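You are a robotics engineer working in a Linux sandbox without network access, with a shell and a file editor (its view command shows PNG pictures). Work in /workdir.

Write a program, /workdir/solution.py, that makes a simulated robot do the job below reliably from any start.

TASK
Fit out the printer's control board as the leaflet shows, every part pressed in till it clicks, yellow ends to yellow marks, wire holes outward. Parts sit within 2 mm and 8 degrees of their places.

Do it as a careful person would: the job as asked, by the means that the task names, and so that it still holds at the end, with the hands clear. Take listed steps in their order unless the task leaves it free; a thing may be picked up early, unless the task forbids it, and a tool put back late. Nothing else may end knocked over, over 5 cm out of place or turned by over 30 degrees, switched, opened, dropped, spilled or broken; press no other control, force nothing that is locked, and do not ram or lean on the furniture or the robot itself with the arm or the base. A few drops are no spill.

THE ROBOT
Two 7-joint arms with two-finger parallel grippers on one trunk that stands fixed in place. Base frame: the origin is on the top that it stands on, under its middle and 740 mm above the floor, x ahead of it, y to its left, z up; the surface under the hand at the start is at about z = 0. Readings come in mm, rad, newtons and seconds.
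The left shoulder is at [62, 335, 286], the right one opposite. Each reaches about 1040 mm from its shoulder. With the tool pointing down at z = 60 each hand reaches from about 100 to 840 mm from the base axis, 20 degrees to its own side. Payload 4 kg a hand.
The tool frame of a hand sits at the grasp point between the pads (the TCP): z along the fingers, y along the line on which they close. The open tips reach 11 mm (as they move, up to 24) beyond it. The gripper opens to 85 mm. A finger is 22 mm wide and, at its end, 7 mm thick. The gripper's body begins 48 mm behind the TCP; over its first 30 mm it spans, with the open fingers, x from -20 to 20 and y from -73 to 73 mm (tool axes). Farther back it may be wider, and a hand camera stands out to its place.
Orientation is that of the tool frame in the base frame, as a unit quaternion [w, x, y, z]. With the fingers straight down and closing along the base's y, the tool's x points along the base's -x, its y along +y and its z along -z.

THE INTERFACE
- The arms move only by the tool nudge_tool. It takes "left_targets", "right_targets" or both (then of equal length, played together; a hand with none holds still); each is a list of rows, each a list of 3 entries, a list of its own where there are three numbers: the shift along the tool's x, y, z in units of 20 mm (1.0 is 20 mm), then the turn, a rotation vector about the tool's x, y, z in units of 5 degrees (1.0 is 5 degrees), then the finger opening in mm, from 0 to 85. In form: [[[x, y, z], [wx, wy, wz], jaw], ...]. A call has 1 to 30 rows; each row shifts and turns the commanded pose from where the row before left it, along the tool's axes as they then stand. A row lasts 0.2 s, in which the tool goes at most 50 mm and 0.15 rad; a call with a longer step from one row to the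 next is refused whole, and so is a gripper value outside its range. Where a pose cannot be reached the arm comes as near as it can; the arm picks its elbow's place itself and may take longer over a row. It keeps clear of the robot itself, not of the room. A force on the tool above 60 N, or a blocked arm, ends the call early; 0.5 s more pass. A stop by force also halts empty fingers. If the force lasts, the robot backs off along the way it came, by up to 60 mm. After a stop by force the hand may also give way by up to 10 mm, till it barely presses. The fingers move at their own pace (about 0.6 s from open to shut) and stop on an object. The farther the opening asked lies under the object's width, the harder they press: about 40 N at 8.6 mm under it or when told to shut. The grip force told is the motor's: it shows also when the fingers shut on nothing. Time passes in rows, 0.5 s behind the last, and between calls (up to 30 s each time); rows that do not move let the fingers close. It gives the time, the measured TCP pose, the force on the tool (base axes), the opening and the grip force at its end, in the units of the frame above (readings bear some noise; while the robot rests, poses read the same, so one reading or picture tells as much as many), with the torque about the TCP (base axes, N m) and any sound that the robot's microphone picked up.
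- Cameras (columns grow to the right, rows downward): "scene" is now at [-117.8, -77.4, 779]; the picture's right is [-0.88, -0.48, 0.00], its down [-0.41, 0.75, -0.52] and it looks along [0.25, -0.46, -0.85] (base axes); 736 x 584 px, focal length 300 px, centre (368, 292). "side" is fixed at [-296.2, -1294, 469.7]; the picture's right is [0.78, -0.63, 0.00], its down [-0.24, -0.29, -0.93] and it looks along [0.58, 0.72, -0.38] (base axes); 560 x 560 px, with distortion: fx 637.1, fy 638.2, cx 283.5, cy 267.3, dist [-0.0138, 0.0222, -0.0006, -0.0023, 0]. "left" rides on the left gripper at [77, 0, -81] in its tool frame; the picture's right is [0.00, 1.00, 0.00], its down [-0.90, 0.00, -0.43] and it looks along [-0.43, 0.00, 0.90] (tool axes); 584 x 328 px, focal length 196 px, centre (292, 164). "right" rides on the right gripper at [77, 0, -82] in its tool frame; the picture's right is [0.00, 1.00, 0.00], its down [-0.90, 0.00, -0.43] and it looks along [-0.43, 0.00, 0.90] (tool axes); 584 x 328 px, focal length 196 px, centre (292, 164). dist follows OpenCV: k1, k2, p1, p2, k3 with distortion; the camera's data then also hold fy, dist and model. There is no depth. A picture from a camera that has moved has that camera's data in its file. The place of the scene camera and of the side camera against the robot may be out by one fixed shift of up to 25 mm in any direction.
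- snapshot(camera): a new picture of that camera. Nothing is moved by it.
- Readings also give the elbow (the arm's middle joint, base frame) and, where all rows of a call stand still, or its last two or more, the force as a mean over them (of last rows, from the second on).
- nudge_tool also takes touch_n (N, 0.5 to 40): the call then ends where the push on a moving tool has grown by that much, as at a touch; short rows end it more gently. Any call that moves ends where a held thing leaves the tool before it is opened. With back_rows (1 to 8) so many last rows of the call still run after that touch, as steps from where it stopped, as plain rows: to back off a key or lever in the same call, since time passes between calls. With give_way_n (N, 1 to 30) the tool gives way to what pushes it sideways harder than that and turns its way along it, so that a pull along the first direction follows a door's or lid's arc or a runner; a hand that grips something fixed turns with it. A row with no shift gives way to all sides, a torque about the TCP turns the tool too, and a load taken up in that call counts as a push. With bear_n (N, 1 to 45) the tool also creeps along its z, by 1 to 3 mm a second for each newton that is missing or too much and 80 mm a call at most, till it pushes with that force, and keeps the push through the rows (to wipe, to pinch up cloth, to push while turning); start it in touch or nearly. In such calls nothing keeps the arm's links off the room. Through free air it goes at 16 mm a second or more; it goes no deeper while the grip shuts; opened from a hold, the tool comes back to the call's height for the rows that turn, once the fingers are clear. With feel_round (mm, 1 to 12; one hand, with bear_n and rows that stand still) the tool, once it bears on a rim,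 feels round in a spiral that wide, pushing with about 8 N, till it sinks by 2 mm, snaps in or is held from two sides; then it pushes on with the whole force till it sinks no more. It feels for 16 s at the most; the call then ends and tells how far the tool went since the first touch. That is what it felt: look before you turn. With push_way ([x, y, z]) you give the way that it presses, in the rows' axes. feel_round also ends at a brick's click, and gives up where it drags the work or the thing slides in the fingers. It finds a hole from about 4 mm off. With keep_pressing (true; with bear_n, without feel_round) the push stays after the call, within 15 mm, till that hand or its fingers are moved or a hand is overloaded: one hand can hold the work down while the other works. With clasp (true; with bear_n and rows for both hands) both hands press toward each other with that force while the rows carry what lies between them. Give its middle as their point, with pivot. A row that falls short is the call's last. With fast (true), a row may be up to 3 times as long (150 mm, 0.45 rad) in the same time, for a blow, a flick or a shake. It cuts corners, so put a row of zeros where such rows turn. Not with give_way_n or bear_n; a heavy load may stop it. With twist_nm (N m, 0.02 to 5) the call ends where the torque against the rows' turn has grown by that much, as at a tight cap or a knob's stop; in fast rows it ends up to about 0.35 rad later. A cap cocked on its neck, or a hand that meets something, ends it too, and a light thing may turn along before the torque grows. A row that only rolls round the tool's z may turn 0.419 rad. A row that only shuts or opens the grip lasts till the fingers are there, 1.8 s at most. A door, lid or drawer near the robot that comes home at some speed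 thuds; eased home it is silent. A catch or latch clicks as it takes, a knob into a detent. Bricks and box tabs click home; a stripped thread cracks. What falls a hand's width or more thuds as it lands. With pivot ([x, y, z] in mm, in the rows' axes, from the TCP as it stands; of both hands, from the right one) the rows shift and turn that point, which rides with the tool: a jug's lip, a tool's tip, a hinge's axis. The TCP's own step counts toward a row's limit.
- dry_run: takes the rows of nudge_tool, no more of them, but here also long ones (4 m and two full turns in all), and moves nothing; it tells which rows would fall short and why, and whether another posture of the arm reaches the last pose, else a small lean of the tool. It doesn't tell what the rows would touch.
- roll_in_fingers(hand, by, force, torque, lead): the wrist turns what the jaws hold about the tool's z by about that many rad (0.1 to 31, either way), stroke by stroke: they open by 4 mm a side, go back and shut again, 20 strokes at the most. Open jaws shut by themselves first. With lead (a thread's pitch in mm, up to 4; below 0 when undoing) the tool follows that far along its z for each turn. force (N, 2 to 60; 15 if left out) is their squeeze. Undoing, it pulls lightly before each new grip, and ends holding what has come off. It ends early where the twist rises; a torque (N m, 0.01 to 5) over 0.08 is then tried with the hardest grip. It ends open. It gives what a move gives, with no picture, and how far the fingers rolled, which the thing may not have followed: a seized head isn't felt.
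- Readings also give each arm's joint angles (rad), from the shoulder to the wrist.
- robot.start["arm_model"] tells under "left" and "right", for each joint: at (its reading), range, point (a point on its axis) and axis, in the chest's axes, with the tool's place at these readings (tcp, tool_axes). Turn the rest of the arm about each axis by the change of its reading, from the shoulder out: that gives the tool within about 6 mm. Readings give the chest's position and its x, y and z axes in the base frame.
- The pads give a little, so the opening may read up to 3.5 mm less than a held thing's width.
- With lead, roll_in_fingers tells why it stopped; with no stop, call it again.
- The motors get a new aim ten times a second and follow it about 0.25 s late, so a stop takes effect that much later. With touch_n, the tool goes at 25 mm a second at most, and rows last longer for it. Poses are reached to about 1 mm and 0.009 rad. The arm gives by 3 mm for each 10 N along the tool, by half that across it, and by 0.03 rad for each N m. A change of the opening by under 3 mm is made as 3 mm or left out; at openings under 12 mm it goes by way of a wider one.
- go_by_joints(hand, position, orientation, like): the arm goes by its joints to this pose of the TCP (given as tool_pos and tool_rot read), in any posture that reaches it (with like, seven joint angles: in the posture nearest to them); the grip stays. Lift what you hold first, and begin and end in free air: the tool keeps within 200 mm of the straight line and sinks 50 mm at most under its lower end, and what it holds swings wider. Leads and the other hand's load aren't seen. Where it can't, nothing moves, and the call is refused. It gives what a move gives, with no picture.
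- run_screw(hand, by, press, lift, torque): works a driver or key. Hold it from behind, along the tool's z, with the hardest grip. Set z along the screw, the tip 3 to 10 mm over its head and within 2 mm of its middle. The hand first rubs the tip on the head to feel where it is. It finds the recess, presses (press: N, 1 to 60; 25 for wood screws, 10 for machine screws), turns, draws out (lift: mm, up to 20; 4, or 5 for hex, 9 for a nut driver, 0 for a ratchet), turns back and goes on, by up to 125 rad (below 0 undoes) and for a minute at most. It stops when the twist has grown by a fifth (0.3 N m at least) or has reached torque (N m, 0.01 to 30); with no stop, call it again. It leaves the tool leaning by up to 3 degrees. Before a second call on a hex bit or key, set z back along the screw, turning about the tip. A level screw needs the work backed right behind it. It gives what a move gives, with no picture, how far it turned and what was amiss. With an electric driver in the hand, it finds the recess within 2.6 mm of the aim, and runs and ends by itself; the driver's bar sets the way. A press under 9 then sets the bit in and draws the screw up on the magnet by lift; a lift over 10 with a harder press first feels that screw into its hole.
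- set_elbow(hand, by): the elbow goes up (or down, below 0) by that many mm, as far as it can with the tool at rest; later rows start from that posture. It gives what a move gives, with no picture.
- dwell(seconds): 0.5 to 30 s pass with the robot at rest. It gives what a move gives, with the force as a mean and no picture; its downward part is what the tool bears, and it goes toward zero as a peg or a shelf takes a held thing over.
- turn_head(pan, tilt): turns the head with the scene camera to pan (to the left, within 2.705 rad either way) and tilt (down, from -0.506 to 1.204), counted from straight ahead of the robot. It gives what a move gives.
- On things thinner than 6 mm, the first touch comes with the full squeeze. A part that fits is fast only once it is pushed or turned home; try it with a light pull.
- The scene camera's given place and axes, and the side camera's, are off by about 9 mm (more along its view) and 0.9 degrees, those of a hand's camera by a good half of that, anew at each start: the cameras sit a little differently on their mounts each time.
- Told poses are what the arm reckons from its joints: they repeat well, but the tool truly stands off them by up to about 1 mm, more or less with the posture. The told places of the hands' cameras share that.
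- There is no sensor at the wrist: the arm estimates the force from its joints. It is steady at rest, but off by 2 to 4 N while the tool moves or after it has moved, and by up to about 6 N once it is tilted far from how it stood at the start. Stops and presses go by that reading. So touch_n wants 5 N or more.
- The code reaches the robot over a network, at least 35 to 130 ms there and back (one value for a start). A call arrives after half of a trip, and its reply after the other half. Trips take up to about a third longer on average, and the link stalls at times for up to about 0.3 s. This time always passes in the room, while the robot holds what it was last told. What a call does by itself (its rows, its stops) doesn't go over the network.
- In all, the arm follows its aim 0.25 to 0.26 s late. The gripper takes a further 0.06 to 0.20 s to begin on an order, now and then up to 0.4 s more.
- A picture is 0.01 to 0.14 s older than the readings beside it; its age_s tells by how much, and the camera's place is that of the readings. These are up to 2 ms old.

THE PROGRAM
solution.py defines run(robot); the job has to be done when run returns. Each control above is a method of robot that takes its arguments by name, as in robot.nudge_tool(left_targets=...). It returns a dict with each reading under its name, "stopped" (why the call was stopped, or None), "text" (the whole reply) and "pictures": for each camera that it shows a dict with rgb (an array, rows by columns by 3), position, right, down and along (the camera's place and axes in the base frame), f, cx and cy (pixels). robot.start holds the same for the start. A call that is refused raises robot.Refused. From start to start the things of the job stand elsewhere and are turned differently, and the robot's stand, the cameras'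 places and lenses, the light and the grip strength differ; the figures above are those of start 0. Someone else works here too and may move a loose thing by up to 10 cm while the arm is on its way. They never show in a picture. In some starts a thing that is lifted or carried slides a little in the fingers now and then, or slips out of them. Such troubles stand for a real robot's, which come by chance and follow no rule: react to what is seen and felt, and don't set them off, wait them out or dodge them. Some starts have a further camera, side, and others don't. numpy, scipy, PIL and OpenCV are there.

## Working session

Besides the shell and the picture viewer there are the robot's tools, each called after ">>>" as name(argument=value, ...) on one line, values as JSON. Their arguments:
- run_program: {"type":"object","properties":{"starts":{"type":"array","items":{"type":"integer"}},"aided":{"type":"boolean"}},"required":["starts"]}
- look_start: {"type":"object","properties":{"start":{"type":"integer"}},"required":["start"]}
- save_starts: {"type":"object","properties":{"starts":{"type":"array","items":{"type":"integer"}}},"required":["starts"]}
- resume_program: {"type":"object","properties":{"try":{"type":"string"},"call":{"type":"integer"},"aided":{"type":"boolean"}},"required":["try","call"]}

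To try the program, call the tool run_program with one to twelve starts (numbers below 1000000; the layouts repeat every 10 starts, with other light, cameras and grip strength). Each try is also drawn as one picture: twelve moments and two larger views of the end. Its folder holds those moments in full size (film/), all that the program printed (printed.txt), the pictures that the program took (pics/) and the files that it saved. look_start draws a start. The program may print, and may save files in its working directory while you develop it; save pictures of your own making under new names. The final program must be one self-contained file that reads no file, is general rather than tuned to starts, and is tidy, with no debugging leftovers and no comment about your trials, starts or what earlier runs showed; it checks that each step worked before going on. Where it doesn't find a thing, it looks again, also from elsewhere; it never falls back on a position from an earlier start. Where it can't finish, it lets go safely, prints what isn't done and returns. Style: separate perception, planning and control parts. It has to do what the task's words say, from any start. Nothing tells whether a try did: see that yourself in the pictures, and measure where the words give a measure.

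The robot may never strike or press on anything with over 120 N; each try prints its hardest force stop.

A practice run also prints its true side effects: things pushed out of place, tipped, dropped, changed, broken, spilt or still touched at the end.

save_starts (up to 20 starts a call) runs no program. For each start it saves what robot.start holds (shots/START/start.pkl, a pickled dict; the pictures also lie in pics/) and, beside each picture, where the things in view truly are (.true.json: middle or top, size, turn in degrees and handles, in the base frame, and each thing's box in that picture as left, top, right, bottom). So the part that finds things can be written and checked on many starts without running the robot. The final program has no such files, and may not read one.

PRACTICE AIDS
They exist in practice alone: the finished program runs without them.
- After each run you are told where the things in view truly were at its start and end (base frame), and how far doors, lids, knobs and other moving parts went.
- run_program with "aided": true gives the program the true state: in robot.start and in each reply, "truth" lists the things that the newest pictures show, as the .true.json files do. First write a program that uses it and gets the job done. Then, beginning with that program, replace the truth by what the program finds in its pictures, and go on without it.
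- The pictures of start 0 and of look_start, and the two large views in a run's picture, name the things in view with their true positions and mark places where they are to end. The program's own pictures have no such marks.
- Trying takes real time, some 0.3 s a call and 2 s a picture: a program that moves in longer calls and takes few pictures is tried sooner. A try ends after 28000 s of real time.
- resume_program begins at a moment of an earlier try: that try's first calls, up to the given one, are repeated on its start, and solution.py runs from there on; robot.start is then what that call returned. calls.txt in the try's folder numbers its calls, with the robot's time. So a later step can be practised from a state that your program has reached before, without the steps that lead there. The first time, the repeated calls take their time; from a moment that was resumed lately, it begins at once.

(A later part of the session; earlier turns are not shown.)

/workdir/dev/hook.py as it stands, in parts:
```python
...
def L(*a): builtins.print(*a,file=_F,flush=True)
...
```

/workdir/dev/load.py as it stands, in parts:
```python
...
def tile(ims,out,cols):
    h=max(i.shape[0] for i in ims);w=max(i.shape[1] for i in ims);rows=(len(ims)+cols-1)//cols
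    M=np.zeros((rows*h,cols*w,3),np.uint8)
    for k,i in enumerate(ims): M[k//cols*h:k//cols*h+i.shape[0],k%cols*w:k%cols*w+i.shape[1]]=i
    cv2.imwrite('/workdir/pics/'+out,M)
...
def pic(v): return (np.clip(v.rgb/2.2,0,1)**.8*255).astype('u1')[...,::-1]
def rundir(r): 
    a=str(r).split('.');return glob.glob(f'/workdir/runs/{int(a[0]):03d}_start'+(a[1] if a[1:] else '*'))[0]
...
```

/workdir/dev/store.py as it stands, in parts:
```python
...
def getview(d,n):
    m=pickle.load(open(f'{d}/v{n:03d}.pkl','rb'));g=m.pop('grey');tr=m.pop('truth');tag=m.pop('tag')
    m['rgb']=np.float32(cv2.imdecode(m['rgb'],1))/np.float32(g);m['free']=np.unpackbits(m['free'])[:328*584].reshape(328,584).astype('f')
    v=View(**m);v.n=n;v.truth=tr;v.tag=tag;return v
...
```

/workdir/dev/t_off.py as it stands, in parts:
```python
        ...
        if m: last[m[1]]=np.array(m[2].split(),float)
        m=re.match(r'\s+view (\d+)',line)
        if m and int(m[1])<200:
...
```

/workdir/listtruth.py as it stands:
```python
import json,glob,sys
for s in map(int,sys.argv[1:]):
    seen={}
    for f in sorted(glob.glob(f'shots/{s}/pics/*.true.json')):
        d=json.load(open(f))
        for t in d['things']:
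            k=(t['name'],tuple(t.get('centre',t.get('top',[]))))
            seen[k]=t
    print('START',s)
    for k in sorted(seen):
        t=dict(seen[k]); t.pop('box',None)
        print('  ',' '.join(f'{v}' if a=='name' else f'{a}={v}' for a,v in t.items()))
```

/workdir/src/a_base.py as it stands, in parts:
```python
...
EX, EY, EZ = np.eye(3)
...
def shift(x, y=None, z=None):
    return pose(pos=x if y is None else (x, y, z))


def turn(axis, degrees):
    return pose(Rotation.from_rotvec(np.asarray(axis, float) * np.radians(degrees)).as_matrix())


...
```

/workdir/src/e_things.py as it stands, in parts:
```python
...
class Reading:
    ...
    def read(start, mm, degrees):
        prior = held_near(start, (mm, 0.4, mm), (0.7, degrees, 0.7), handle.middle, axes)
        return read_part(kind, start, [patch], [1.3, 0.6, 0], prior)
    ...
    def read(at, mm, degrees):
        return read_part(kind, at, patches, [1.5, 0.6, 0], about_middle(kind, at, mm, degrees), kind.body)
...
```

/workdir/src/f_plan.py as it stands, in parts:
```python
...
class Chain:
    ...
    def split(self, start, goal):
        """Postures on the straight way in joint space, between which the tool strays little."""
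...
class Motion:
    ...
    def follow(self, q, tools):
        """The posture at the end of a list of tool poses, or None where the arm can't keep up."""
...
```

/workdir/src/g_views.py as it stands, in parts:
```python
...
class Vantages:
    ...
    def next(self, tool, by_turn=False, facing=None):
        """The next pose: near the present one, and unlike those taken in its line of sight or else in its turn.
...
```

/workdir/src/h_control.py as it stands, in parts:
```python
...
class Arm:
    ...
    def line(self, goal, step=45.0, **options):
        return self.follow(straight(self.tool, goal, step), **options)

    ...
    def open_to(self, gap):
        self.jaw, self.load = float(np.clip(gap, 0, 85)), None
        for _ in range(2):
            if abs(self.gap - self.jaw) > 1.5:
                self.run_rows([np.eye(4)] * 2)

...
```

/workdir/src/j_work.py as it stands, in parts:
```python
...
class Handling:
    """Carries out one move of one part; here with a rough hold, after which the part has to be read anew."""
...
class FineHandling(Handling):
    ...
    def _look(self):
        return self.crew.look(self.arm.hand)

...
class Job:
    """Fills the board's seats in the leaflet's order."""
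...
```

View /workdir/pics/m.png

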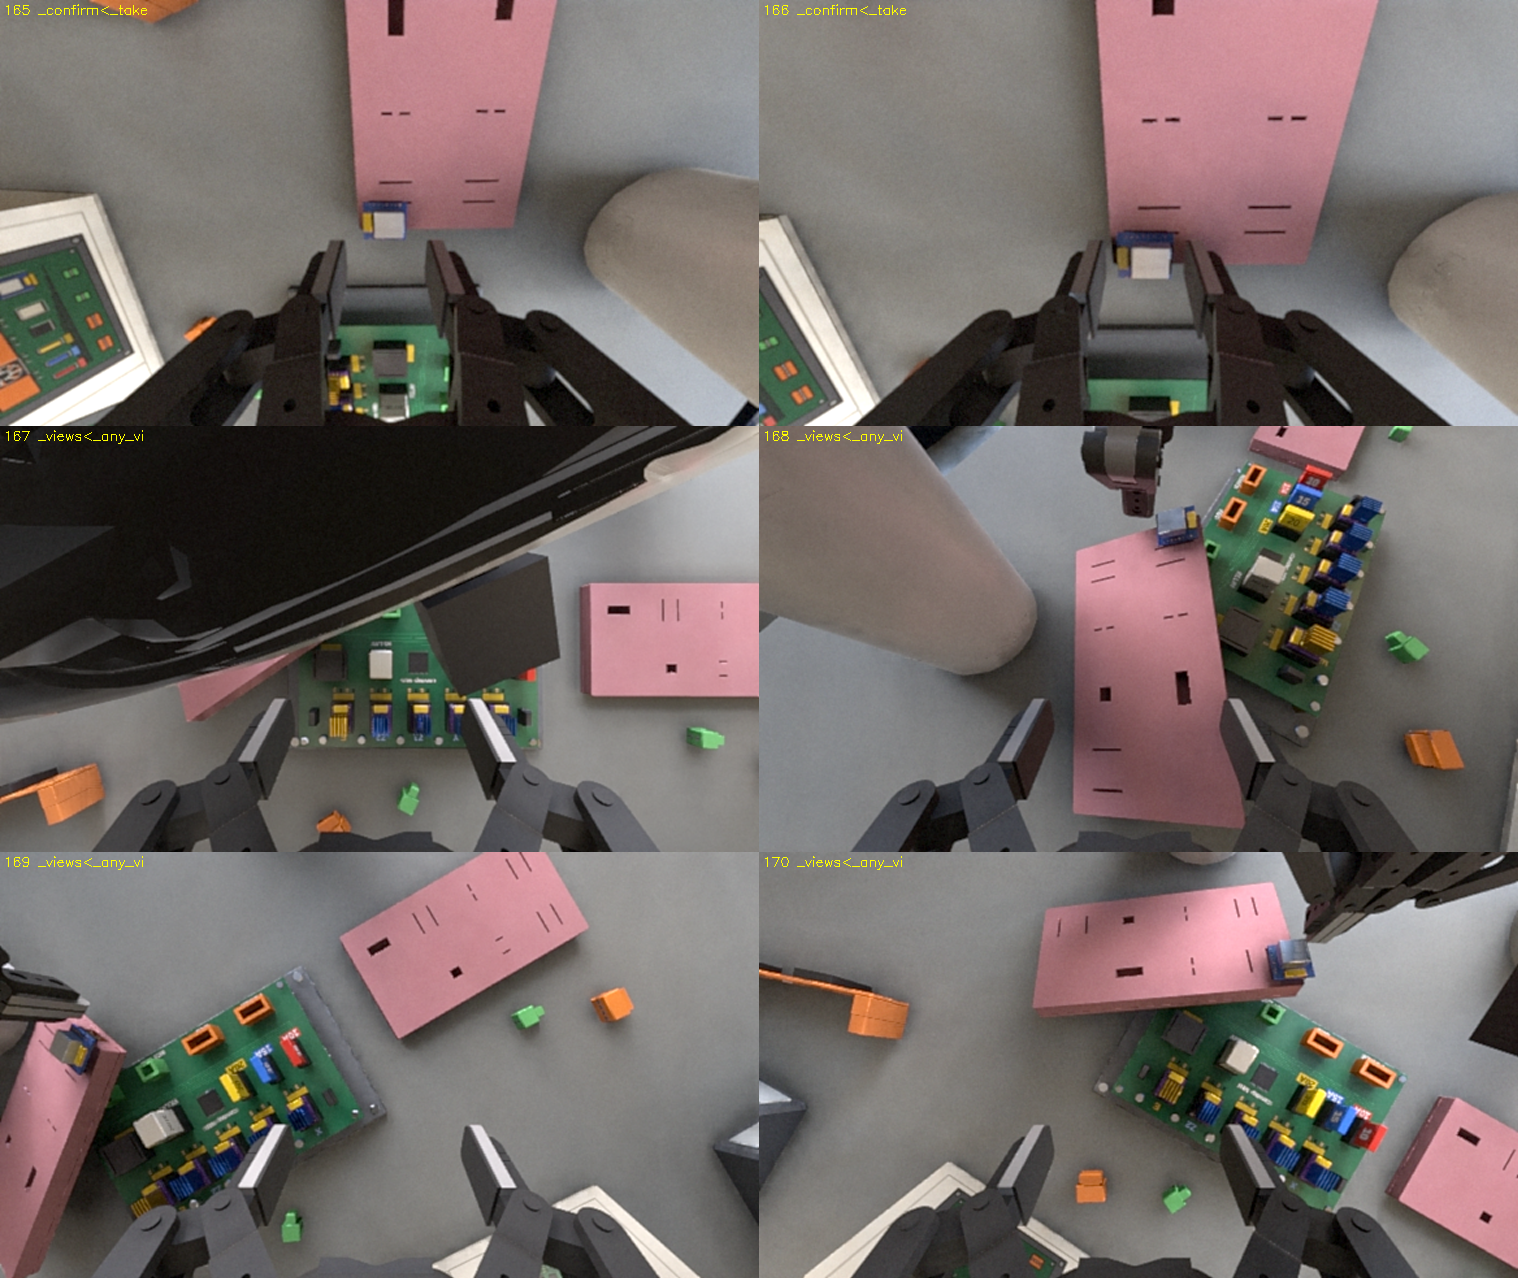

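```bash
cd /workdir; for d in runs/*_start9 runs/*_start19 runs/*_start29; do echo $d; grep -n "MOVE.*RADIO\|!!! RADIO" $d/log.txt 2>/dev/null| cut -c1-170 | head -3; done; python3 listtruth.py 9 | grep -i "radio\|holder"; sed -n '/^RADIO/,/^[A-Z_]* =/p' src/b_things.py; grep -n "HOLDER" src/b_things.py; grep -n -i "radio" src/b_things.py
```

```text
runs/005_start9
runs/017_start19
1281: MOVE d203_plan RADIO radio module [ 244.1 -350.4   16.4] left h2 tilt 5>4 cost 2.0 [2.3 4. ] SEAT 0.5s pad [ 0.2  0.  22.4]
1303:!!! RADIO: the fingers did not close rightly on the radio module
1351: MOVE d208_plan RADIO radio module [ 247.1 -351.6   16.8] left h2 tilt 5>4 cost 1.9 [2.7 4. ] SEAT 0.3s pad [-0.2 -0.  21.6]
runs/018_start19
runs/019_start29
1950: MOVE d157_plan RADIO radio module [ 242.6 -350.3   16. ] left h3 tilt 4>4 cost 7.5 [2.3 4. ] [ 116. -188.] 1.6s pad [ 1.   0.  23.7]
1971:!!! RADIO: the left hand lost its part
2214:!!! RADIO: no radio module was found
runs/021_start29
1067: MOVE d123_plan RADIO radio module [ 243.4 -350.8   15.8] left h2 tilt 4>4 cost 7.1 [2.3 4. ] [ 116. -164.] 2.1s pad [ 0.2  0.  23.3]
1090:!!! RADIO: the left hand lost its part
1185:!!! RADIO: the left hand found no way to [ 175. -207.   90.]
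   radio module centre=[243.0, -350.0, 16.0] size=[25.0, 26.0, 16.0] yaw=89.0 tilt=0 foot_top_z=[8.0, 24.0]
RADIO = Kind('radio module', radio_shape(), 'navy', handles('xy', 8.5, 8, 4.2, 10.2, x=2.3) + handles('xy', 12.85, 12.2, 0, 4.2), 6)
NARROW = terminal_kind('narrow terminal block', 'green', 2)
80:HOLDER = Shape([Box('pink', 0, 0, 96, 180, 0, 13), mark('any', 0, 0, 80, 166, 13)])
16:def radio_shape():
60:    boxes += [Box('black', -4.1, -70, 23.8, 26.9, 0, 8.5, group='radio'), mark('yellow', -18.5, -70, 4.3, 16, 0)]
161:RADIO = Kind('radio module', radio_shape(), 'navy', handles('xy', 8.5, 8, 4.2, 10.2, x=2.3) + handles('xy', 12.85, 12.2, 0, 4.2), 6)
167:KINDS = (STEPPER, EXTRUDER, FUSE_20, FUSE_15, FUSE_10, RELAY, RADIO, NARROW, WIDE, BRIDGE)
195:    seats += [Seat(4, 'RELAY', RELAY, (-6, -30, 8)), Seat(5, 'RADIO', RADIO, (-4.1, -70, 8.5))]
```

```bash
cd /workdir; W=170 dev/lg 19.29 1950 1975; W=170 dev/lg 17.19 1281 1385 | grep -v "view\|REC\|go "; sed -n 1,30p src/b_things.py; python3 listtruth.py 9; grep -h "SURVEY" runs/021_start29/log.txt
```

```text
 MOVE d157_plan RADIO radio module [242.6 -350.3 16.] left h3 tilt 4>4 cost 7.5 [2.3 4.] [116. -188.] 1.6s pad [1. 0. 23.7]
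 #1640 3529 go r [369.7 -463.3 231.2] F [-2.4 1. 0.9] g 85.2 _g<swing
 #1641 3533 go r [170.3 -739.8 380.2] F [-0.2 0.9 0.7] g 85.2 _g<swing
 #1643 3536 go l [497.7 652. 440.6] F [1.8 0.5 -1.8] g 36.8 _g<swing
 #1644 3539 go l [699.6 299.6 511.3] F [1.7 0. -0.6] g 36.8 _g<swing
 #1645 3542 go l [631.1 -85.6 392.2] F [1.6 -0.6 -1.] g 36.8 _g<swing
 #1646 3544 go l [335.3 -365.3 258.9] F [3.7 -0.6 -1.2] g 36.8 _g<swing
 #1647 3545 go l [238.6 -350.1 115.2] F [2.2 -0.8 -0.4] g 36.8 _g<swing
 #1648 3546 nu1 l [237.8 -351.7 79.9] F [1.6 -1.4 0.5] g 36.8 _reach
 #1649 3548 nu1 l [236.2 -348.8 71.9] F [2.2 -1.8 0.2] g 36.8 _reach
 #1650 3548 nu1 l [238.5 -350. 74.7] F [1.5 -1.2 -0.3] g 36.8 _reach
 view 332 _confirm<_take
 CONF d158_conf 332 [0.8 -0.1 -0.] 0.5deg expl 0.73 TRUE radio module d[-0.4 0.4 -0.] yaw89.0 tilt0
 #1652 3551 nu7 l [240.5 -350. 39.1] F [2.2 -0.5 0.] g 36.8 t11 feel_along<_get_round
 view 333 _confirm<_take
 CONF d159_conf 333 [0.2 0.1 -0.] 0.2deg expl 0.80 TRUE radio module d[-0.6 0.3 -0.] yaw89.0 tilt0
 #1654 3552 nu2 l [240.6 -350.2 39.6] F [2.2 -0.2 -0.2] g 36.8 t10 _take
 #1655 3554 nu3 l [241.6 -350.7 40.2] F [1.4 0.3 1.1] g 24.4 grip<_take
 WAYUP [0. 16. 1.5] 0.0s
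 #1656 3555 nu2 l [240.9 -335.3 42.1] F [0.9 -2.6 1.9] g 16.0 _lift<_take
!!! RADIO: the left hand lost its part
 #1658 3558 go l [342.9 -349.9 264.7] F [2.7 0.4 -1.4] g 16.0 _g<swing
 #1659 3562 go l [639.8 -55.4 397.3] F [2. 0.3 -1.4] g 16.0 _g<swing
 #1660 3564 go l [691.7 332.5 516.4] F [3.2 -2. -1.6] g 16.0 _g<swing
 MOVE d203_plan RADIO radio module [244.1 -350.4 16.4] left h2 tilt 5>4 cost 2.0 [2.3 4.] SEAT 0.5s pad [0.2 0. 22.4]
 #1008 2313 nu1 l [242.6 -345.6 74.1] F [0.5 -0.1 -2.9] g 37.9 _pick
 CONF d204_conf 202 [-2.4 0.3 -0.1] 0.2deg expl 0.61 TRUE radio module d[1.3 0. -0.3] yaw89.0 tilt0
 #1010 2315 nu7 l [241.6 -347.6 38.] F [0.4 -0.3 -0.7] g 37.9 t11 feel_along<_pick
 CONF d205_conf 203 [0.1 0.3 0.] 1.0deg expl 0.70 TRUE radio module d[1.2 -0.2 -0.3] yaw89.0 tilt0
 #1012 2316 nu3 l [241.9 -347.7 39.8] F [0.4 -0.6 -0.5] g 37.9 t10 _pick
 #1013 2318 nu3 l [240.5 -348.8 40.7] F [-1.9 -1. 1.5] g 19.2 grip<_pick
 #1015 2321 nu4 l [241.2 -345.9 75.7] F [0.1 0.7 -3.2] g 37.9 _let_go_where_it_lies<_pick
!!! RADIO: the fingers did not close rightly on the radio module
 MOVE d208_plan RADIO radio module [247.1 -351.6 16.8] left h2 tilt 5>4 cost 1.9 [2.7 4.] SEAT 0.3s pad [-0.2 -0. 21.6]
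 #1077 2488 nu1 l [248.6 -348.1 75.2] F [-0.4 0.4 -2.1] g 37.9 _pick
 CONF d209_conf 210 [-1.5 1. -0.6] 1.0deg expl 0.59 TRUE radio module d[0.4 -1.4 -0.1] yaw87.0 tilt4
 #1079 2490 nu7 l [246. -348.3 37.8] F [0.1 0.6 -2.] g 37.9 t11 feel_along<_pick
 CONF d210_conf 211 [0.2 -1.7 -0.9] 2.3deg expl 0.51 TRUE radio module d[0.2 0.3 0.7] yaw87.0 tilt4
 #1081 2493 nu8 l [246.1 -351.1 37.8] F [-0.9 0.1 -2.3] g 37.9 t10 _pick
 #1082 2494 nu3 l [245.9 -351.1 37.9] F [-1.3 0. -2.2] g 26.4 grip<_pick
 #1083 2496 nu4 l [246.2 -350.5 82.3] F [-1.4 0.6 -3.9] g 25.9 _lift<_insert
 HAND d211_hand 212 [3.3 -0.7 -3.6 0.6 6.1 -1.3] expl 0.62 0.1s TRUE radio module d[1.3 0.5 0.8] yaw90.0 tilt4
 #1085 2497 nu2 l [245.9 -350.4 132.6] F [0.1 0.6 -3.8] g 25.9 _insert
!!! RADIO: the left hand lost its part


def pin_rows(y, length=6.0):
    boxes = []
    for side in (-y, y):
        boxes += [Box('black', 0, side, 20.2, 2.4, 0, 2.5)]
        boxes += [Box('pins', (i - 3.5) * 2.54, side, 0.64, 0.64, -length, 0) for i in range(8)]
    return boxes


def driver_shape(colour):
    return Shape([Box('purple', 0, 0, 20.2, 15.2, 2.5, 4.1), Box(colour, 2, 0, 12.9, 11, 4.1, 16),
                  Box('yellow', -7.7, 0, 4.2, 10, 4.1, 6.3)] + pin_rows(6.35))


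def radio_shape():
    return Shape([Box('navy', 0, 0, 25.7, 24.2, 2.5, 4.2), Box('metal', 2.3, 0, 17, 16, 4.2, 10.2, bevel=0.4),
                  Box('yellow', -10.6, 0, 4.4, 11.8, 4.2, 6.3)] + pin_rows(11))


def fuse_shape(colour):
    boxes = [Box(colour, 0, 0, 18.5, 4.3, 0, 11, bevel=0.3), Box(colour, 0, 0, 19, 5.6, 11, 13, bevel=0.3, group='cap')]
    for side in (-1, 1):
        boxes += [Box('metal', side * 4.6, 0, 5.2, 0.7, -6.5, 0, taper=(1, 0, 1)),
                  Box('any', 0, side * 2.155, 8, 0.01, 3, 8.5, face=2 + (side > 0))]
    return Shape(boxes)


def relay_shape():
    boxes = [Box('white', 0, 0, 19, 15.6, 0, 16, bevel=0.8)]
START 9
   blade fuse centre=[44.0, -252.0, 3.0] size=[6.0, 19.0, 20.0] yaw=-162.0 tilt=87 foot_top_z=[-1.0, 6.0]
   blade fuse centre=[251.0, -604.0, 3.0] size=[6.0, 19.0, 20.0] yaw=-84.0 tilt=87 foot_top_z=[-1.0, 6.0]
   blade fuse centre=[347.0, 13.0, 3.0] size=[6.0, 19.0, 20.0] yaw=165.0 tilt=87 foot_top_z=[-1.0, 6.0]
   extruder driver centre=[151.0, -114.0, 7.0] size=[15.0, 20.0, 22.0] yaw=76.0 tilt=100 foot_top_z=[-2.0, 17.0]
   fan bridge centre=[371.0, -547.0, 16.0] size=[176.0, 32.0, 39.0] yaw=-72.0 tilt=90 foot_top_z=[0.0, 32.0]
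   leaflet centre=[541.0, -163.0, 133.0] size=[420.0, 193.0, 265.0] yaw=-94.0 tilt=0 foot_top_z=[0.0, 265.0]
   narrow terminal block centre=[306.0, 75.0, 6.0] size=[12.0, 14.0, 22.0] yaw=87.0 tilt=90 foot_top_z=[0.0, 12.0]
   narrow terminal block centre=[358.0, -185.0, 6.0] size=[12.0, 14.0, 22.0] yaw=154.0 tilt=90 foot_top_z=[0.0, 12.0]
   plug-in relay centre=[141.0, 207.0, 8.0] size=[16.0, 19.0, 22.0] yaw=74.0 tilt=90 foot_top_z=[0.0, 16.0]
   radio module centre=[243.0, -350.0, 16.0] size=[25.0, 26.0, 16.0] yaw=89.0 tilt=0 foot_top_z=[8.0, 24.0]
   stepper driver centre=[62.0, -26.0, 7.0] size=[15.0, 20.0, 22.0] yaw=-135.0 tilt=100 foot_top_z=[-2.0, 17.0]
   stepper driver centre=[329.0, -255.0, 11.0] size=[15.0, 20.0, 22.0] yaw=-117.0 tilt=180 foot_top_z=[0.0, 22.0]
   stepper driver centre=[336.0, -83.0, 7.0] size=[15.0, 20.0, 22.0] yaw=-161.0 tilt=100 foot_top_z=[-2.0, 17.0]
   stepper driver centre=[395.0, -118.0, 11.0] size=[15.0, 20.0, 22.0] yaw=44.0 tilt=180 foot_top_z=[0.0, 22.0]
   wide terminal block centre=[334.0, 141.0, 7.0] size=[22.0, 14.0, 22.0] yaw=-4.0 tilt=90 foot_top_z=[0.0, 14.0]
   wide terminal block centre=[385.0, -252.0, 7.0] size=[22.0, 14.0, 22.0] yaw=122.0 tilt=90 foot_top_z=[0.0, 14.0]
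 SURVEY d003_sur [array([ 211.3, -437.9]), array([219.8,  59.8])]
```

```bash
cd /workdir; cat build.sh; cat src/a_base.py | sed -n 14,94p; cat src/i_scout.py
```

```text
#!/bin/bash
# build.sh [dev]
cd /workdir; cat src/*.py > solution.py
if [ "$1" = dev ]; then echo -e "\n\nexec(open('/workdir/dev/hook.py').read())" >> solution.py; fi
python3 -m py_compile solution.py && wc -l solution.py
from scipy.linalg import block_diag
from scipy.optimize import least_squares
from scipy.spatial import ConvexHull
from scipy.spatial.transform import Rotation

# ======================================================================================
# Geometry
# ======================================================================================

EX, EY, EZ = np.eye(3)


def pose(rot=None, pos=(0, 0, 0)):
    out = np.eye(4)
    if rot is not None:
        out[:3, :3] = rot
    out[:3, 3] = pos
    return out


def shift(x, y=None, z=None):
    return pose(pos=x if y is None else (x, y, z))


def turn(axis, degrees):
    return pose(Rotation.from_rotvec(np.asarray(axis, float) * np.radians(degrees)).as_matrix())


def inverse(t):
    return pose(t[:3, :3].T, -t[:3, :3].T @ t[:3, 3])


def apply(t, points):
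    return np.asarray(points) @ t[:3, :3].T + t[:3, 3]


def twist(v):
    """The pose of a small motion: a shift, then a rotation vector."""
    return pose(Rotation.from_rotvec(v[3:]).as_matrix(), v[:3])


def untwist(t):
    return np.r_[t[:3, 3], Rotation.from_matrix(t[:3, :3]).as_rotvec()]


def apart(a, b):
    """Distance in mm and angle in degrees between two poses."""
    v = untwist(inverse(a) @ b)
    return np.linalg.norm(v[:3]), np.degrees(np.linalg.norm(v[3:]))


def blend(a, b, share):
    rot = Rotation.from_matrix(a[:3, :3].T @ b[:3, :3]).as_rotvec()
    return pose(a[:3, :3] @ Rotation.from_rotvec(rot * share).as_matrix(),
                a[:3, 3] + share * (b[:3, 3] - a[:3, 3]))


def straight(a, b, step=45.0):
    """Poses along the straight way from a to b, `step` mm or its like in turn apart."""
    mm, degrees = apart(a, b)
    count = int(max(mm, degrees * 5.6) / step) + 1
    return [blend(a, b, (i + 1) / count) for i in range(count)]


def through(poses, step=45.0):
    """The same along the straight ways from each pose to the next."""
    return [at for a, b in zip(poses, poses[1:]) for at in straight(a, b, step)]


def way_along(points):
    """How far each point lies from the first, along the line through them."""
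    return np.r_[0, np.linalg.norm(np.diff(points, axis=0), axis=1).cumsum()]


def unit(v):
    return v / np.linalg.norm(v)


def tool_pointing(azimuth, lean):
    """Tool with its camera on the side `azimuth`; lean > 0 tips the wrist toward the camera."""
    return turn(EZ, azimuth) @ turn(EY, lean) @ turn(EX, 180)


# ======================================================================================
# Control: looking over the bench
# ======================================================================================

STRIP = 200.0


class Scout:
    """Leads the hand cameras over the bench and keeps the account of what lies there."""

    def __init__(self, crew, bench, head_picture):
        self.crew, self.bench, self.top = crew, bench, TopMap()
        eye, along = np.array(head_picture['position']), np.array(head_picture['along'])
        self.middle = float(np.clip(eye[1] - along[1] * eye[2] / min(along[2], -0.3), -700, 700))
        self.main = 'right' if self.middle < 0 else 'left'
        self.lost_at, self.blind = [], set()

    def survey(self):
        """Finds the board, the holders, the furniture and the parts that show from above."""
        hand, bench, strips = self.main, self.bench, {}
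        self.crew.arms[hand].open_to(85)
        ways = np.sign(self.middle - self.crew.arms[hand].tool[1, 3]) * np.array([-2, -1, 0, 1, 2, 3, 4, 5, -3, -4, -5])
        for count, y in enumerate(self.middle + STRIP * ways):
            strips[y] = self._overhead(hand, 240, y, 330) if abs(y) < 1050 else None
            if count >= 4 and strips[y] or count == 4:
                bench.board = find_board([view for view in strips.values() if view])
                if bench.board is not None:
                    break
        else:
            raise Trouble('the board was not found')
        self.middle = bench.board[1, 3]
        for y in np.r_[min(strips) - STRIP * np.arange(1, 4), max(strips) + STRIP * np.arange(1, 4)]:
            if abs(y - self.middle) < WORK_SPAN + 40:
                strips[y] = self._overhead(hand, 240, y, 330)
        if not self.calibrate(hand):
            raise Trouble(f'the {hand} camera could not be brought over the board')
        views = [self.crew.arms[hand].camera.revised(view) for view in strips.values() if view]
        bench.holders, bench.furniture = find_holders(views), Solids()
        for view in views:
            self.top.add_survey(view)
            self.note(view)
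        self._outline_furniture()
        bench.parts = [part for part in bench.parts if self._in_work_area(part.centre)]

    def _outline_furniture(self):
        self.bench.furniture = self.top.furniture(replace(self.bench, parts=[part for part in self.bench.parts if part.long]).clutter())

    def calibrate(self, hand):
        """Finds out, from views of the board, how a hand's camera sits on its mount. Tells whether that is known."""
        bench, camera = self.bench, self.crew.arms[hand].camera
        if camera.calibrated or hand in self.blind:
            return camera.calibrated
        first = not self.crew.arms[other_hand(hand)].camera.calibrated
        views = list(itertools.islice(self._views(hand, bench.board[:3, 3], 175, WIDE_RAYS, by_turn=True), 6))
        if len(views) < 2:
            self.blind.add(hand)
            return False
        for _ in range(4):
            before = camera.mount
            camera.mount, board, camera.blur = calibrate(bench.board_shape(), views, bench.board, 20 if first else 1)
            bench.board = board if first else bench.board
            views = [camera.revised(view) for view in views]
            if max(apart(before, camera.mount)) < 1:
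                break
        camera.calibrated = True
        return True

    def _overhead(self, hand, x, y, height):
        arm = self.crew.arms[hand]
        for tool in itertools.islice(overhead_poses(self.crew.motion(hand, True), arm.camera.mount, arm.tool, x, y, height), 3):
            with contextlib.suppress(NoWay):
                self.crew.go(hand, tool)
                return self.crew.look(hand)
        return None

    def _views(self, hand, target, depth, rays, part=None, by_turn=False):
        """Views of a point from ever new sides; of a part whose pose is known, toward its telling side."""
        arm = self.crew.arms[hand]
        arm.open_to(85)
        vantages = Vantages(self.crew.motion(hand, True), arm.camera.mount,
                            self.bench.clutter(part) + self.bench.furniture, target, depth, rays)
        for _ in range(14):
            facing = part.pose[:3, 0 if part.kind in TERMINALS else 2] if part and part.kind else None
            tool = vantages.next(arm.tool, by_turn, facing)
            if tool is None:
                return
            try:
                self.crew.go(hand, tool)
            except NoWay:
                vantages.taken.pop()
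            else:
                yield self.crew.look(hand)

    def _any_views(self, target, depth, rays, part=None):
        """Views by the main hand, and where that has none by the other."""
        for hand in (self.main, other_hand(self.main)):
            if self.calibrate(hand):
                yield from self._views(hand, target, depth, rays, part)

    def _in_work_area(self, point):
        return (XS[1] < point[0] < 560 and abs(point[1] - self.middle) < WORK_SPAN + 40
                and self.bench.furniture.clearance(np.r_[point, 0])[()] > -15)

    def _trued_up(self, view, point):
        place = apply(inverse(self.bench.board), point) * (1, 1, 0)
        return trued_up(view, self.bench.board_shape(), self.bench.board, place)

    def note(self, view, strays=False):
        """Enters the parts that a view shows anew and strikes out those that are gone.

        Gives the view's blobs; with `strays` also those on the board, which are not entered.
        """
        bench, bare = self.bench, bare_top(view)
        self.top.add(view, bare)
        bench.spots = self.top.spots(self.middle)
        eye = view.camera[:3, 3]
        read = self._cover(view, [part for part in bench.loose() if part.kind])
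        blobs = find_blobs(view, bare, bench.holders, bench.board_shape(), bench.board, read, strays)
        blobs = [blob for blob in blobs if self._in_work_area(blob.pose[:3, 3]) and unit(eye - blob.pose[:3, 3])[2] > 0.5]
        plain = bare | is_pink(view.rgb)
        for part in bench.loose():
            corners = part.solids().corners()
            mask = cover(view, corners)
            own = [blob for blob in blobs if blob.share_in(mask) > 0.3]
            if not own and view.shows(corners.reshape(-1, 3)).all() and plain[mask].mean() > 0.95:
                self.lose(part)
                continue
            nearest = min(own, key=lambda blob: np.linalg.norm(blob.pose[:3, 3] - part.centre), default=None)
            if nearest and not part.kind and not part.checked and nearest.whole and nearest.distance < part.distance - 20:
                part.take(nearest)
        self._enter([blob for blob in blobs if blob.pose[2, 3] < BOARD_HEIGHT], view)
        return blobs

    @staticmethod
    def _cover(view, parts):
        return cover(view, [corners for part in parts for corners in part.solids().corners(1.5 * part.long)], 3)

    def _enter(self, blobs, view):
        known = self._cover(view, self.bench.loose())
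        self.bench.parts += [Part().take(blob) for blob in blobs if blob.share_in(known) < 0.3]

    def lose(self, part):
        if part in self.bench.parts:
            self.bench.parts.remove(part)
            self.lost_at.append(part.centre)

    def inspect(self, part):
        """Reads the kind and pose of a part, and of those close to it, from near by."""
        part.forget()
        bench, views, seen = self.bench, [], []
        stray = bench.beside_board(part.centre, 1) and not part.long
        rays = WIDE_RAYS + ((-0.45, -0.35), (0.45, -0.35)) if part.long else NEAR_RAYS
        for view in self._any_views(part.centre, 165 if part.long else 105, rays, part):
            views.append(self._trued_up(view, part.centre) if stray else view)
            seen.append(self.note(views[-1], stray))
            if part not in bench.parts:
                return
            if len(seen) in (3, 5, 7) and (self._read(part, seen) or len(seen) == (7 if part.kind else 5)):
                break
        else:
            self._read(part, seen)
        part.checked = True
        self._outline_furniture()
        if part.kind:
            seen = [self.note(view, stray) for view in views]
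        elif part.centre[2] > BOARD_HEIGHT or len(self._blobs_of(part, seen)) < 2:
            bench.parts.remove(part)
        for other in bench.loose():
            if other in bench.parts and not other.kind and not other.checked and other.solids().clearance(np.r_[part.centre, 0], 99)[()] < 45:
                other.checked = self._read(other, seen)

    @staticmethod
    def _blobs_of(part, seen):
        def off(blob):
            sight = unit(blob.pose[:3, 3] - blob.view.camera[:3, 3])
            return np.linalg.norm(np.cross(blob.pose[:3, 3] - part.centre, sight))
        nearest = [min(blobs, key=off) for blobs in seen if blobs]
        return sorted((blob for blob in nearest if off(blob) < (70 if part.long else 18)), key=lambda blob: not blob.whole)

    def _read(self, part, seen):
        """Sets the part's kind and pose if the views allow; tells whether they leave no doubt."""
        bench, blobs = self.bench, self._blobs_of(part, seen)
        if len(blobs) < 2:
            return False
        likeness = {kind: np.mean([blob.likeness(kind) for blob in blobs]) for kind in KINDS}
        small = [kind for kind in KINDS if kind is not BRIDGE]
        kinds = [kind for kind in small if likeness[kind] > max(0.4, max(map(likeness.get, small)) - 0.25)]
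        if likeness[BRIDGE] > 0.4 and max(blob.size[1] for blob in blobs) > LONGEST_SMALL_PART:
            kinds = [BRIDGE]
        if not kinds:
            return False
        leaning = bool(bench.clutter(part).clearance(np.r_[crossing(blobs), 0])[()] < 15) and not part.long
        levels = [0.0] + [HOLDER.high[0, 2], BOARD_HEIGHT + PLATE.high[0, 2], BOARD_HEIGHT] * leaning
        readings = recognise(blobs, kinds, levels, leaning, bench.scenery(part))
        if readings[0].explained < GOOD_READING and not leaning and not part.long:
            readings = sorted(readings + recognise(blobs, kinds, levels, True, bench.scenery(part)), key=lambda reading: reading.cost)
        best = readings[0]
        in_sight = np.mean([blob.view.shows(apply(best.pose, best.kind.hull)).mean() for blob in blobs])
        if best.explained < FAIR_READING or in_sight < 0.35:
            return False
        part.kind, part.pose, part.likeness = best.kind, best.pose, likeness
        alike, sure = [best.pose], best.explained > GOOD_READING and len(blobs) > 2
        if best.kind in TERMINALS:
            alike.append(best.pose @ turn(EZ, 180))
            evidence = sum(hole_evidence(best.kind, best.pose, blob.view) for blob in blobs)
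            part.pose, sure = alike[evidence < 0], sure and abs(evidence) > 0.8
        rivals = [r for r in readings if r.kind is not best.kind or not any(same_pose(best.kind, r.pose, at) for at in alike)]
        part.sure = sure and all(r.cost > 1.04 * best.cost for r in rivals)
        bench.parts = [other for other in bench.parts if other is part or other.seat or not part.fills_place_of(other)]
        return part.sure

    def find(self, kind):
        """A loose part of this kind whose pose is known; failing that, an unread one that looks like it."""
        searches = self._searches(kind)
        for _ in range(120):
            ready = [part for part in self.bench.loose() if part.checked and part.kind is kind]
            likely = [part for part in self.bench.loose() if not part.checked and (
                part.kind is kind if part.kind else part.likeness[kind] > max(0.45, max(part.likeness.values()) - 0.2))]
            unread = [part for part in self.bench.loose() if not part.kind and not part.long
                      and part.likeness[kind] > max(0.75, max(part.likeness.values()) - 0.1)
                      and sum(move is None or move.rough for move in part.failures) < 3]
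            least = min((len(part.failures) for part in likely), default=np.inf)
            if any(len(part.failures) <= least + 1 for part in ready):
                return min(reversed(ready), key=lambda part: len(part.failures))
            if likely:
                self.inspect(max(likely, key=lambda part: part.likeness[kind] - len(part.failures)))
            elif unread:
                return unread[0]
            elif not next(searches, False):
                break
        raise NotFound(f'no {kind.name} was found')

    def _searches(self, kind):
        """Ever wider looks for a part that is missing."""
        points = []
        while self.lost_at:
            points.append(np.r_[self.lost_at.pop()[:2], 10])
            for view in itertools.islice(self._any_views(points[-1], 220, WIDE_RAYS), 2):
                self.note(view)
                yield True
            if self.bench.beside_board(points[-1], 40):
                yield from self._search_board(kind)
        yield from self._search_gaps()
        for part in self.bench.loose():
            part.distance = np.inf
        for y in self.middle + 150 * np.array([0, -1, -2, -3, 1, 2, 3]):
            view = self._overhead(self.main, 220, y, 250)
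            if view:
                self.note(view)
                yield True

        def promise(part):
            near = any(part.solids().clearance(np.r_[point, 0], 999)[()] < 80 for point in points)
            return part.likeness[kind] + 0.5 * near - part.checked
        suspects = sorted(self.bench.loose(), key=promise, reverse=True)
        yield from self._search_among(suspects[:3])
        yield from self._search_board(kind)
        yield from self._search_edges()
        yield from self._search_among(suspects[3:])

    def _search_among(self, parts):
        """Reads these parts, since one of them may have been taken for something else, or hide a second one."""
        for part in parts:
            if part in self.bench.parts:
                self.inspect(part)
                yield True

    def _search_gaps(self):
        """Looks where the top has not been seen bare."""
        tried = [arm.chain.column[0] for arm in self.crew.arms.values()] + [HEAD_POST[0]]
        for _ in range(10):
            cells = self.top.unexplained(self.middle, self.bench.clutter() + self.bench.furniture)
            cells = cells[ball_gaps(np.c_[cells, np.zeros(len(cells))][:, None], np.array(tried)) > 8]
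            if not len(cells):
                return
            tried.append(np.r_[cells[np.abs(cells[:, 1] - self.middle).argmin()], 30])
            for view in itertools.islice(self._any_views(tried[-1][:3], 190, WIDE_RAYS), 1):
                self.note(view)
                yield True

    def _search_board(self, kind):
        """Looks for a part that lies on the board."""
        for y in (-50, 50):
            middle = apply(self.bench.board, (0, y, 0))
            for view in itertools.islice(self._any_views(middle, 150, WIDE_RAYS), 2):
                view = self._trued_up(view, middle)
                self._enter([blob for blob in self.note(view, True) if blob.likeness(kind) > 0.65], view)
                yield True

    def _search_edges(self):
        """Looks round the board from near by."""
        for x, y in ((-85, -70), (-85, 70), (0, 120), (85, 70), (85, -70), (0, -120)):
            target = apply(self.bench.board, (x, y, 8 - BOARD_HEIGHT))
            for view in itertools.islice(self._any_views(target, 140, WIDE_RAYS), 2):
                self.note(view)
                yield True

    def check_seats(self, parts):
        """Looks whether these parts sit rightly in their seats; one that doesn't counts as loose again."""
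        middle = np.mean([part.centre for part in parts], axis=0)
        spread = max(np.linalg.norm(part.centre - middle) + part.kind.body.radius for part in parts)
        views = list(itertools.islice(self._any_views(middle, 95 + 0.7 * spread, WIDE_RAYS, parts[0]), 2))
        for part in parts:
            part.checked = True
            if not self._sits(part, views):
                near = itertools.islice(self._any_views(part.centre, 165 if part.long else 100, NEAR_RAYS, part), 3)
                if not self._sits(part, list(near), True):
                    print(f'{part.seat.label}: the {part.kind.name} does not sit rightly')
                    part.forget()

    def _sits(self, part, views, if_unclear=False):
        views = [self._trued_up(view, part.centre) for view in views if view.shows(part.centre[None]).all()]
        if not views:
            return if_unclear
        planned, others = read_in_seat(part.kind, part.pose, views, self.bench.scenery(part))
        off = [r for r in others if not same_pose(part.kind, r.pose, part.pose, 1.8, 7)]
        if part.kind in TERMINALS:
            off = [r for r in off if r.pose[:3, 0] @ part.pose[:3, 0] > 0]
            if sum(hole_evidence(part.kind, part.pose, view) for view in views) < (-0.8 if if_unclear else 0.5):
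                return False
        if if_unclear:
            return planned.explained > 0.15 and all(r.cost > 0.8 * planned.cost for r in off)
        return planned.explained > FAIR_READING and all(r.cost > 0.92 * planned.cost for r in off)
```

```bash
cd /workdir; cp dev/extra.py dev/extra_base.py; cat >> dev/extra.py <<'E'

# ---- experiment: radio out of the holder
def wig(tool,centre,r,yaw,per,n,up):
    a=2*np.pi*np.arange(1,n+1)/per
    return [shift(centre+(r*np.sin(t),r*np.sin(t),up*t/a[-1]))@turn(EZ,yaw*np.sin(t/2))@shift(-centre)@tool for t in a]
def _ns(s): return next(x for x in s.spent if x.label=='RADIO')
Job._next_seat=_ns
class Done(Exception): pass
def _l(s,load):
    a=s.arm;t0=a.tool;c=s.part.centre;a.load=load;k=int(os.getcwd().split('start')[-1]) if 'start' in os.getcwd() else 0
    V=[(1.5,2,6,30,9),(0,0,6,6,9),(2.5,3,6,30,9),(1,1,4,24,9)]
    for i in range(4):
        v=V[(i+k//10)%4]
        L('EXP',v);s._look()
        a.follow(wig(a.tool,c,*v));s._look()
        a.line(shift(0,0,25)@t0,10);s._look()
        a.line(shift(0,0,8)@t0,10);a.line(t0,1.5,touch_n=8)
    a.open_to(38);a.line(shift(0,0,60)@t0);a.load=None
    raise Done()
Handling._lift=_l
E
./build.sh dev
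```

```text
3322 solution.py
```

>>> run_program(starts=[9,19,39], aided=true)

```text
start 9: the program ran to its end; ended at 236 s after 102 calls; force stops 0; side effects: none; picture: runs/022_start9/film.png
truly, at the start (base frame, mm): stepper driver middle [336.0, -83.0, 7.0], turned -161.0 degrees; stepper driver middle [62.0, -26.0, 7.0], turned -135.0 degrees; stepper driver middle [395.0, -118.0, 11.0], turned 44.0 degrees; stepper driver middle [329.0, -255.0, 11.0], turned -117.0 degrees; extruder driver middle [151.0, -114.0, 7.0], turned 76.0 degrees; blade fuse middle [251.0, -604.0, 3.0], turned -84.0 degrees; blade fuse middle [347.0, 13.0, 3.0], turned 165.0 degrees; blade fuse middle [44.0, -252.0, 3.0], turned -162.0 degrees; wide terminal block middle [334.0, 141.0, 7.0], turned -4.0 degrees; wide terminal block middle [385.0, -252.0, 7.0], turned 122.0 degrees; narrow terminal block middle [306.0, 75.0, 6.0], turned 87.0 degrees; narrow terminal block middle [358.0, -185.0, 6.0], turned 154.0 degrees; plug-in relay middle [141.0, 207.0, 8.0], turned 74.0 degrees; radio module middle [243.0, -350.0, 16.0], turned 89.0 degrees; fan bridge middle [371.0, -547.0, 16.0], turned -72.0 degrees; leaflet middle [541.0, -163.0, 133.0], turned -94.0 degrees
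truly, at the end (base frame, mm): stepper driver middle [336.0, -83.0, 7.0], turned -161.0 degrees; stepper driver middle [62.0, -26.0, 7.0], turned -135.0 degrees; stepper driver middle [395.0, -118.0, 11.0], turned 44.0 degrees; stepper driver middle [329.0, -255.0, 11.0], turned -117.0 degrees; extruder driver middle [151.0, -114.0, 7.0], turned 76.0 degrees; blade fuse middle [251.0, -604.0, 3.0], turned -84.0 degrees; blade fuse middle [347.0, 13.0, 3.0], turned 165.0 degrees; blade fuse middle [44.0, -252.0, 3.0], turned -162.0 degrees; wide terminal block middle [334.0, 141.0, 7.0], turned -4.0 degrees; wide terminal block middle [385.0, -252.0, 7.0], turned 122.0 degrees; narrow terminal block middle [306.0, 75.0, 6.0], turned 87.0 degrees; narrow terminal block middle [358.0, -185.0, 6.0], turned 154.0 degrees; plug-in relay middle [141.0, 207.0, 8.0], turned 74.0 degrees; radio module middle [243.0, -350.0, 16.0], turned 89.0 degrees; fan bridge middle [371.0, -547.0, 16.0], turned -72.0 degrees; new fan middle [205.0, 600.0, 8.0], turned -82.0 degrees
Not fitted: E (extruder driver), Z2 (stepper driver), Z1 (stepper driver), Y (stepper driver), X (stepper driver), 20A (20 A fuse), 15A (15 A fuse), 10A (10 A fuse), RELAY (relay), RADIO (radio module), FAN (narrow terminal block), HOT END (narrow terminal block), BED (wide terminal block), POWER (wide terminal block), FANS (fan bridge)
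ut, part, move).carry_out()
    ~~~~~~~~~~~~~~~~~~~~~~~~~~~~~~~~~~~~~~~~~~~~~~~~~~~~~~~~~~~~~~~~~~~~~~~~~~~~~~~~~~~~~~~^^
  File "solution.py", line 2991, in carry_out
    self._take()
    ~~~~~~~~~~^^
  File "solution.py", line 3104, in _take
    self._lift(placed(self.kind.balls(), self.held))
    ~~~~~~~~~~^^^^^^^^^^^^^^^^^^^^^^^^^^^^^^^^^^^^^^
  File "<string>", line 45, in _l
<run_path>.Done

real 1 troubles 132s cpu 40s sim 236s views 34 calls 102 mem 303

start 19: the program ran to its end; ended at 284 s after 128 calls; force stops 0; side effects: none; picture: runs/022_start19/film.png
truly, at the start (base frame, mm): stepper driver middle [336.0, -83.0, 7.0], turned -161.0 degrees; stepper driver middle [62.0, -26.0, 7.0], turned -135.0 degrees; stepper driver middle [395.0, -118.0, 11.0], turned 44.0 degrees; stepper driver middle [329.0, -255.0, 11.0], turned -117.0 degrees; extruder driver middle [151.0, -114.0, 7.0], turned 76.0 degrees; blade fuse middle [251.0, -604.0, 3.0], turned -84.0 degrees; blade fuse middle [347.0, 13.0, 3.0], turned 165.0 degrees; blade fuse middle [44.0, -252.0, 3.0], turned -162.0 degrees; wide terminal block middle [334.0, 141.0, 7.0], turned -4.0 degrees; wide terminal block middle [385.0, -252.0, 7.0], turned 122.0 degrees; narrow terminal block middle [306.0, 75.0, 6.0], turned 87.0 degrees; narrow terminal block middle [358.0, -185.0, 6.0], turned 154.0 degrees; plug-in relay middle [141.0, 207.0, 8.0], turned 74.0 degrees; radio module middle [243.0, -350.0, 16.0], turned 89.0 degrees; fan bridge middle [371.0, -547.0, 16.0], turned -72.0 degrees; leaflet middle [541.0, -163.0, 133.0], turned -94.0 degrees
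truly, at the end (base frame, mm): stepper driver middle [336.0, -83.0, 7.0], turned -161.0 degrees; stepper driver middle [62.0, -26.0, 7.0], turned -135.0 degrees; stepper driver middle [395.0, -118.0, 11.0], turned 44.0 degrees; stepper driver middle [329.0, -255.0, 11.0], turned -117.0 degrees; extruder driver middle [151.0, -114.0, 7.0], turned 76.0 degrees; blade fuse middle [251.0, -604.0, 3.0], turned -84.0 degrees; blade fuse middle [347.0, 13.0, 3.0], turned 165.0 degrees; blade fuse middle [44.0, -252.0, 3.0], turned -162.0 degrees; wide terminal block middle [334.0, 141.0, 7.0], turned -4.0 degrees; wide terminal block middle [385.0, -252.0, 7.0], turned 122.0 degrees; narrow terminal block middle [306.0, 75.0, 6.0], turned 87.0 degrees; narrow terminal block middle [358.0, -185.0, 6.0], turned 154.0 degrees; plug-in relay middle [141.0, 207.0, 8.0], turned 74.0 degrees; radio module middle [243.0, -350.0, 16.0], turned 89.0 degrees; fan bridge middle [371.0, -547.0, 16.0], turned -72.0 degrees; new fan middle [205.0, 600.0, 8.0], turned -82.0 degrees
Not fitted: E (extruder driver), Z2 (stepper driver), Z1 (stepper driver), Y (stepper driver), X (stepper driver), 20A (20 A fuse), 15A (15 A fuse), 10A (10 A fuse), RELAY (relay), RADIO (radio module), FAN (narrow terminal block), HOT END (narrow terminal block), BED (wide terminal block), POWER (wide terminal block), FANS (fan bridge)
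ut, part, move).carry_out()
    ~~~~~~~~~~~~~~~~~~~~~~~~~~~~~~~~~~~~~~~~~~~~~~~~~~~~~~~~~~~~~~~~~~~~~~~~~~~~~~~~~~~~~~~^^
  File "solution.py", line 2991, in carry_out
    self._take()
    ~~~~~~~~~~^^
  File "solution.py", line 3104, in _take
    self._lift(placed(self.kind.balls(), self.held))
    ~~~~~~~~~~^^^^^^^^^^^^^^^^^^^^^^^^^^^^^^^^^^^^^^
  File "<string>", line 45, in _l
<run_path>.Done

real 1 troubles 154s cpu 49s sim 284s views 42 calls 128 mem 286

start 39: the program ran to its end; ended at 277 s after 116 calls; force stops 0; side effects: none; picture: runs/022_start39/film.png
truly, at the start (base frame, mm): stepper driver middle [336.0, -83.0, 7.0], turned -161.0 degrees; stepper driver middle [395.0, -118.0, 11.0], turned 44.0 degrees; stepper driver middle [329.0, -255.0, 11.0], turned -117.0 degrees; extruder driver middle [151.0, -114.0, 7.0], turned 76.0 degrees; blade fuse middle [251.0, -604.0, 3.0], turned -84.0 degrees; blade fuse middle [347.0, 13.0, 3.0], turned 165.0 degrees; blade fuse middle [44.0, -252.0, 3.0], turned -162.0 degrees; wide terminal block middle [334.0, 141.0, 7.0], turned -4.0 degrees; wide terminal block middle [385.0, -252.0, 7.0], turned 122.0 degrees; narrow terminal block middle [306.0, 75.0, 6.0], turned 87.0 degrees; narrow terminal block middle [358.0, -185.0, 6.0], turned 154.0 degrees; plug-in relay middle [141.0, 207.0, 8.0], turned 74.0 degrees; radio module middle [243.0, -350.0, 16.0], turned 89.0 degrees; fan bridge middle [371.0, -547.0, 16.0], turned -72.0 degrees; leaflet middle [541.0, -163.0, 133.0], turned -94.0 degrees; thing middle [554.0, 280.0, 83.0], turned 90.0 degrees
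truly, at the end (base frame, mm): stepper driver middle [336.0, -83.0, 7.0], turned -161.0 degrees; stepper driver middle [395.0, -118.0, 11.0], turned 44.0 degrees; stepper driver middle [329.0, -255.0, 11.0], turned -117.0 degrees; extruder driver middle [151.0, -114.0, 7.0], turned 76.0 degrees; blade fuse middle [251.0, -604.0, 3.0], turned -84.0 degrees; blade fuse middle [347.0, 13.0, 3.0], turned 165.0 degrees; blade fuse middle [44.0, -252.0, 3.0], turned -162.0 degrees; wide terminal block middle [334.0, 141.0, 7.0], turned -4.0 degrees; wide terminal block middle [385.0, -252.0, 7.0], turned 122.0 degrees; narrow terminal block middle [306.0, 75.0, 6.0], turned 87.0 degrees; narrow terminal block middle [358.0, -185.0, 6.0], turned 154.0 degrees; plug-in relay middle [141.0, 207.0, 8.0], turned 74.0 degrees; radio module middle [244.0, -351.0, 16.0], turned 89.0 degrees; fan bridge middle [371.0, -547.0, 16.0], turned -72.0 degrees; broken fan middle [305.0, 600.0, 8.0], turned -102.0 degrees
Not fitted: E (extruder driver), Z2 (stepper driver), Z1 (stepper driver), Y (stepper driver), X (stepper driver), 20A (20 A fuse), 15A (15 A fuse), 10A (10 A fuse), RELAY (relay), RADIO (radio module), FAN (narrow terminal block), HOT END (narrow terminal block), BED (wide terminal block), POWER (wide terminal block), FANS (fan bridge)
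ut, part, move).carry_out()
    ~~~~~~~~~~~~~~~~~~~~~~~~~~~~~~~~~~~~~~~~~~~~~~~~~~~~~~~~~~~~~~~~~~~~~~~~~~~~~~~~~~~~~~~^^
  File "solution.py", line 2991, in carry_out
    self._take()
    ~~~~~~~~~~^^
  File "solution.py", line 3104, in _take
    self._lift(placed(self.kind.balls(), self.held))
    ~~~~~~~~~~^^^^^^^^^^^^^^^^^^^^^^^^^^^^^^^^^^^^^^
  File "<string>", line 45, in _l
<run_path>.Done

real 1 troubles 149s cpu 42s sim 277s views 35 calls 116 mem 288
```

```bash
cd /workdir; for s in 9 19 39; do grep -n "EXP\|view.*_l<\|_l<" runs/022_start$s/log.txt | cut -c1-120 | head -30| grep -v "#" | tr '\n' ' '; echo; done; cat > /tmp/a.py <<'E'
from load import *
import re
ims=[]
for s in (9,19,39):
    L=open(f'/workdir/runs/022_start{s}/log.txt').read().split('EXP')[1:]
    for blk in L:
        vs=re.findall(r'view (\d+)',blk)[:3]
        for i in (vs[0],vs[2]):
            im=pic(getview(rundir(f'22.{s}'),int(i)))[60:260,220:440].copy();cv2.putText(im,f'{s} {i} '+blk.split('\n')[0][:12],(3,14),0,.45,(0,255,255),1);ims.append(im)
tile(ims,'m.png',8)
E
dev/py /tmp/a.py
```

```text
94:EXP (1.5, 2, 6, 30, 9) 95:   view 23 _l<_take 97:   view 24 _l<_take 99:   view 25 _l<_take 102:EXP (0, 0, 6, 6, 9) 103:   view 26 _l<_take 105:   view 27 _l<_take 107:   view 28 _l<_take 110:EXP (2.5, 3, 6, 30, 9) 111:   view 29 _l<_take 113:   view 30 _l<_take 115:   view 31 _l<_take 118:EXP (1, 1, 4, 24, 9) 119:   view 32 _l<_take 121:   view 33 _l<_take 123:   view 34 _l<_take 
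123:EXP (0, 0, 6, 6, 9) 124:   view 31 _l<_take 126:   view 32 _l<_take 128:   view 33 _l<_take 131:EXP (2.5, 3, 6, 30, 9) 132:   view 34 _l<_take 134:   view 35 _l<_take 136:   view 36 _l<_take 139:EXP (1, 1, 4, 24, 9) 140:   view 37 _l<_take 142:   view 38 _l<_take 144:   view 39 _l<_take 147:EXP (1.5, 2, 6, 30, 9) 148:   view 40 _l<_take 150:   view 41 _l<_take 152:   view 42 _l<_take 
107:EXP (1, 1, 4, 24, 9) 108:   view 24 _l<_take 110:   view 25 _l<_take 112:   view 26 _l<_take 115:EXP (1.5, 2, 6, 30, 9) 116:   view 27 _l<_take 118:   view 28 _l<_take 120:   view 29 _l<_take 123:EXP (0, 0, 6, 6, 9) 124:   view 30 _l<_take 126:   view 31 _l<_take 128:   view 32 _l<_take 131:EXP (2.5, 3, 6, 30, 9) 132:   view 33 _l<_take 134:   view 34 _l<_take 136:   view 35 _l<_take 
```

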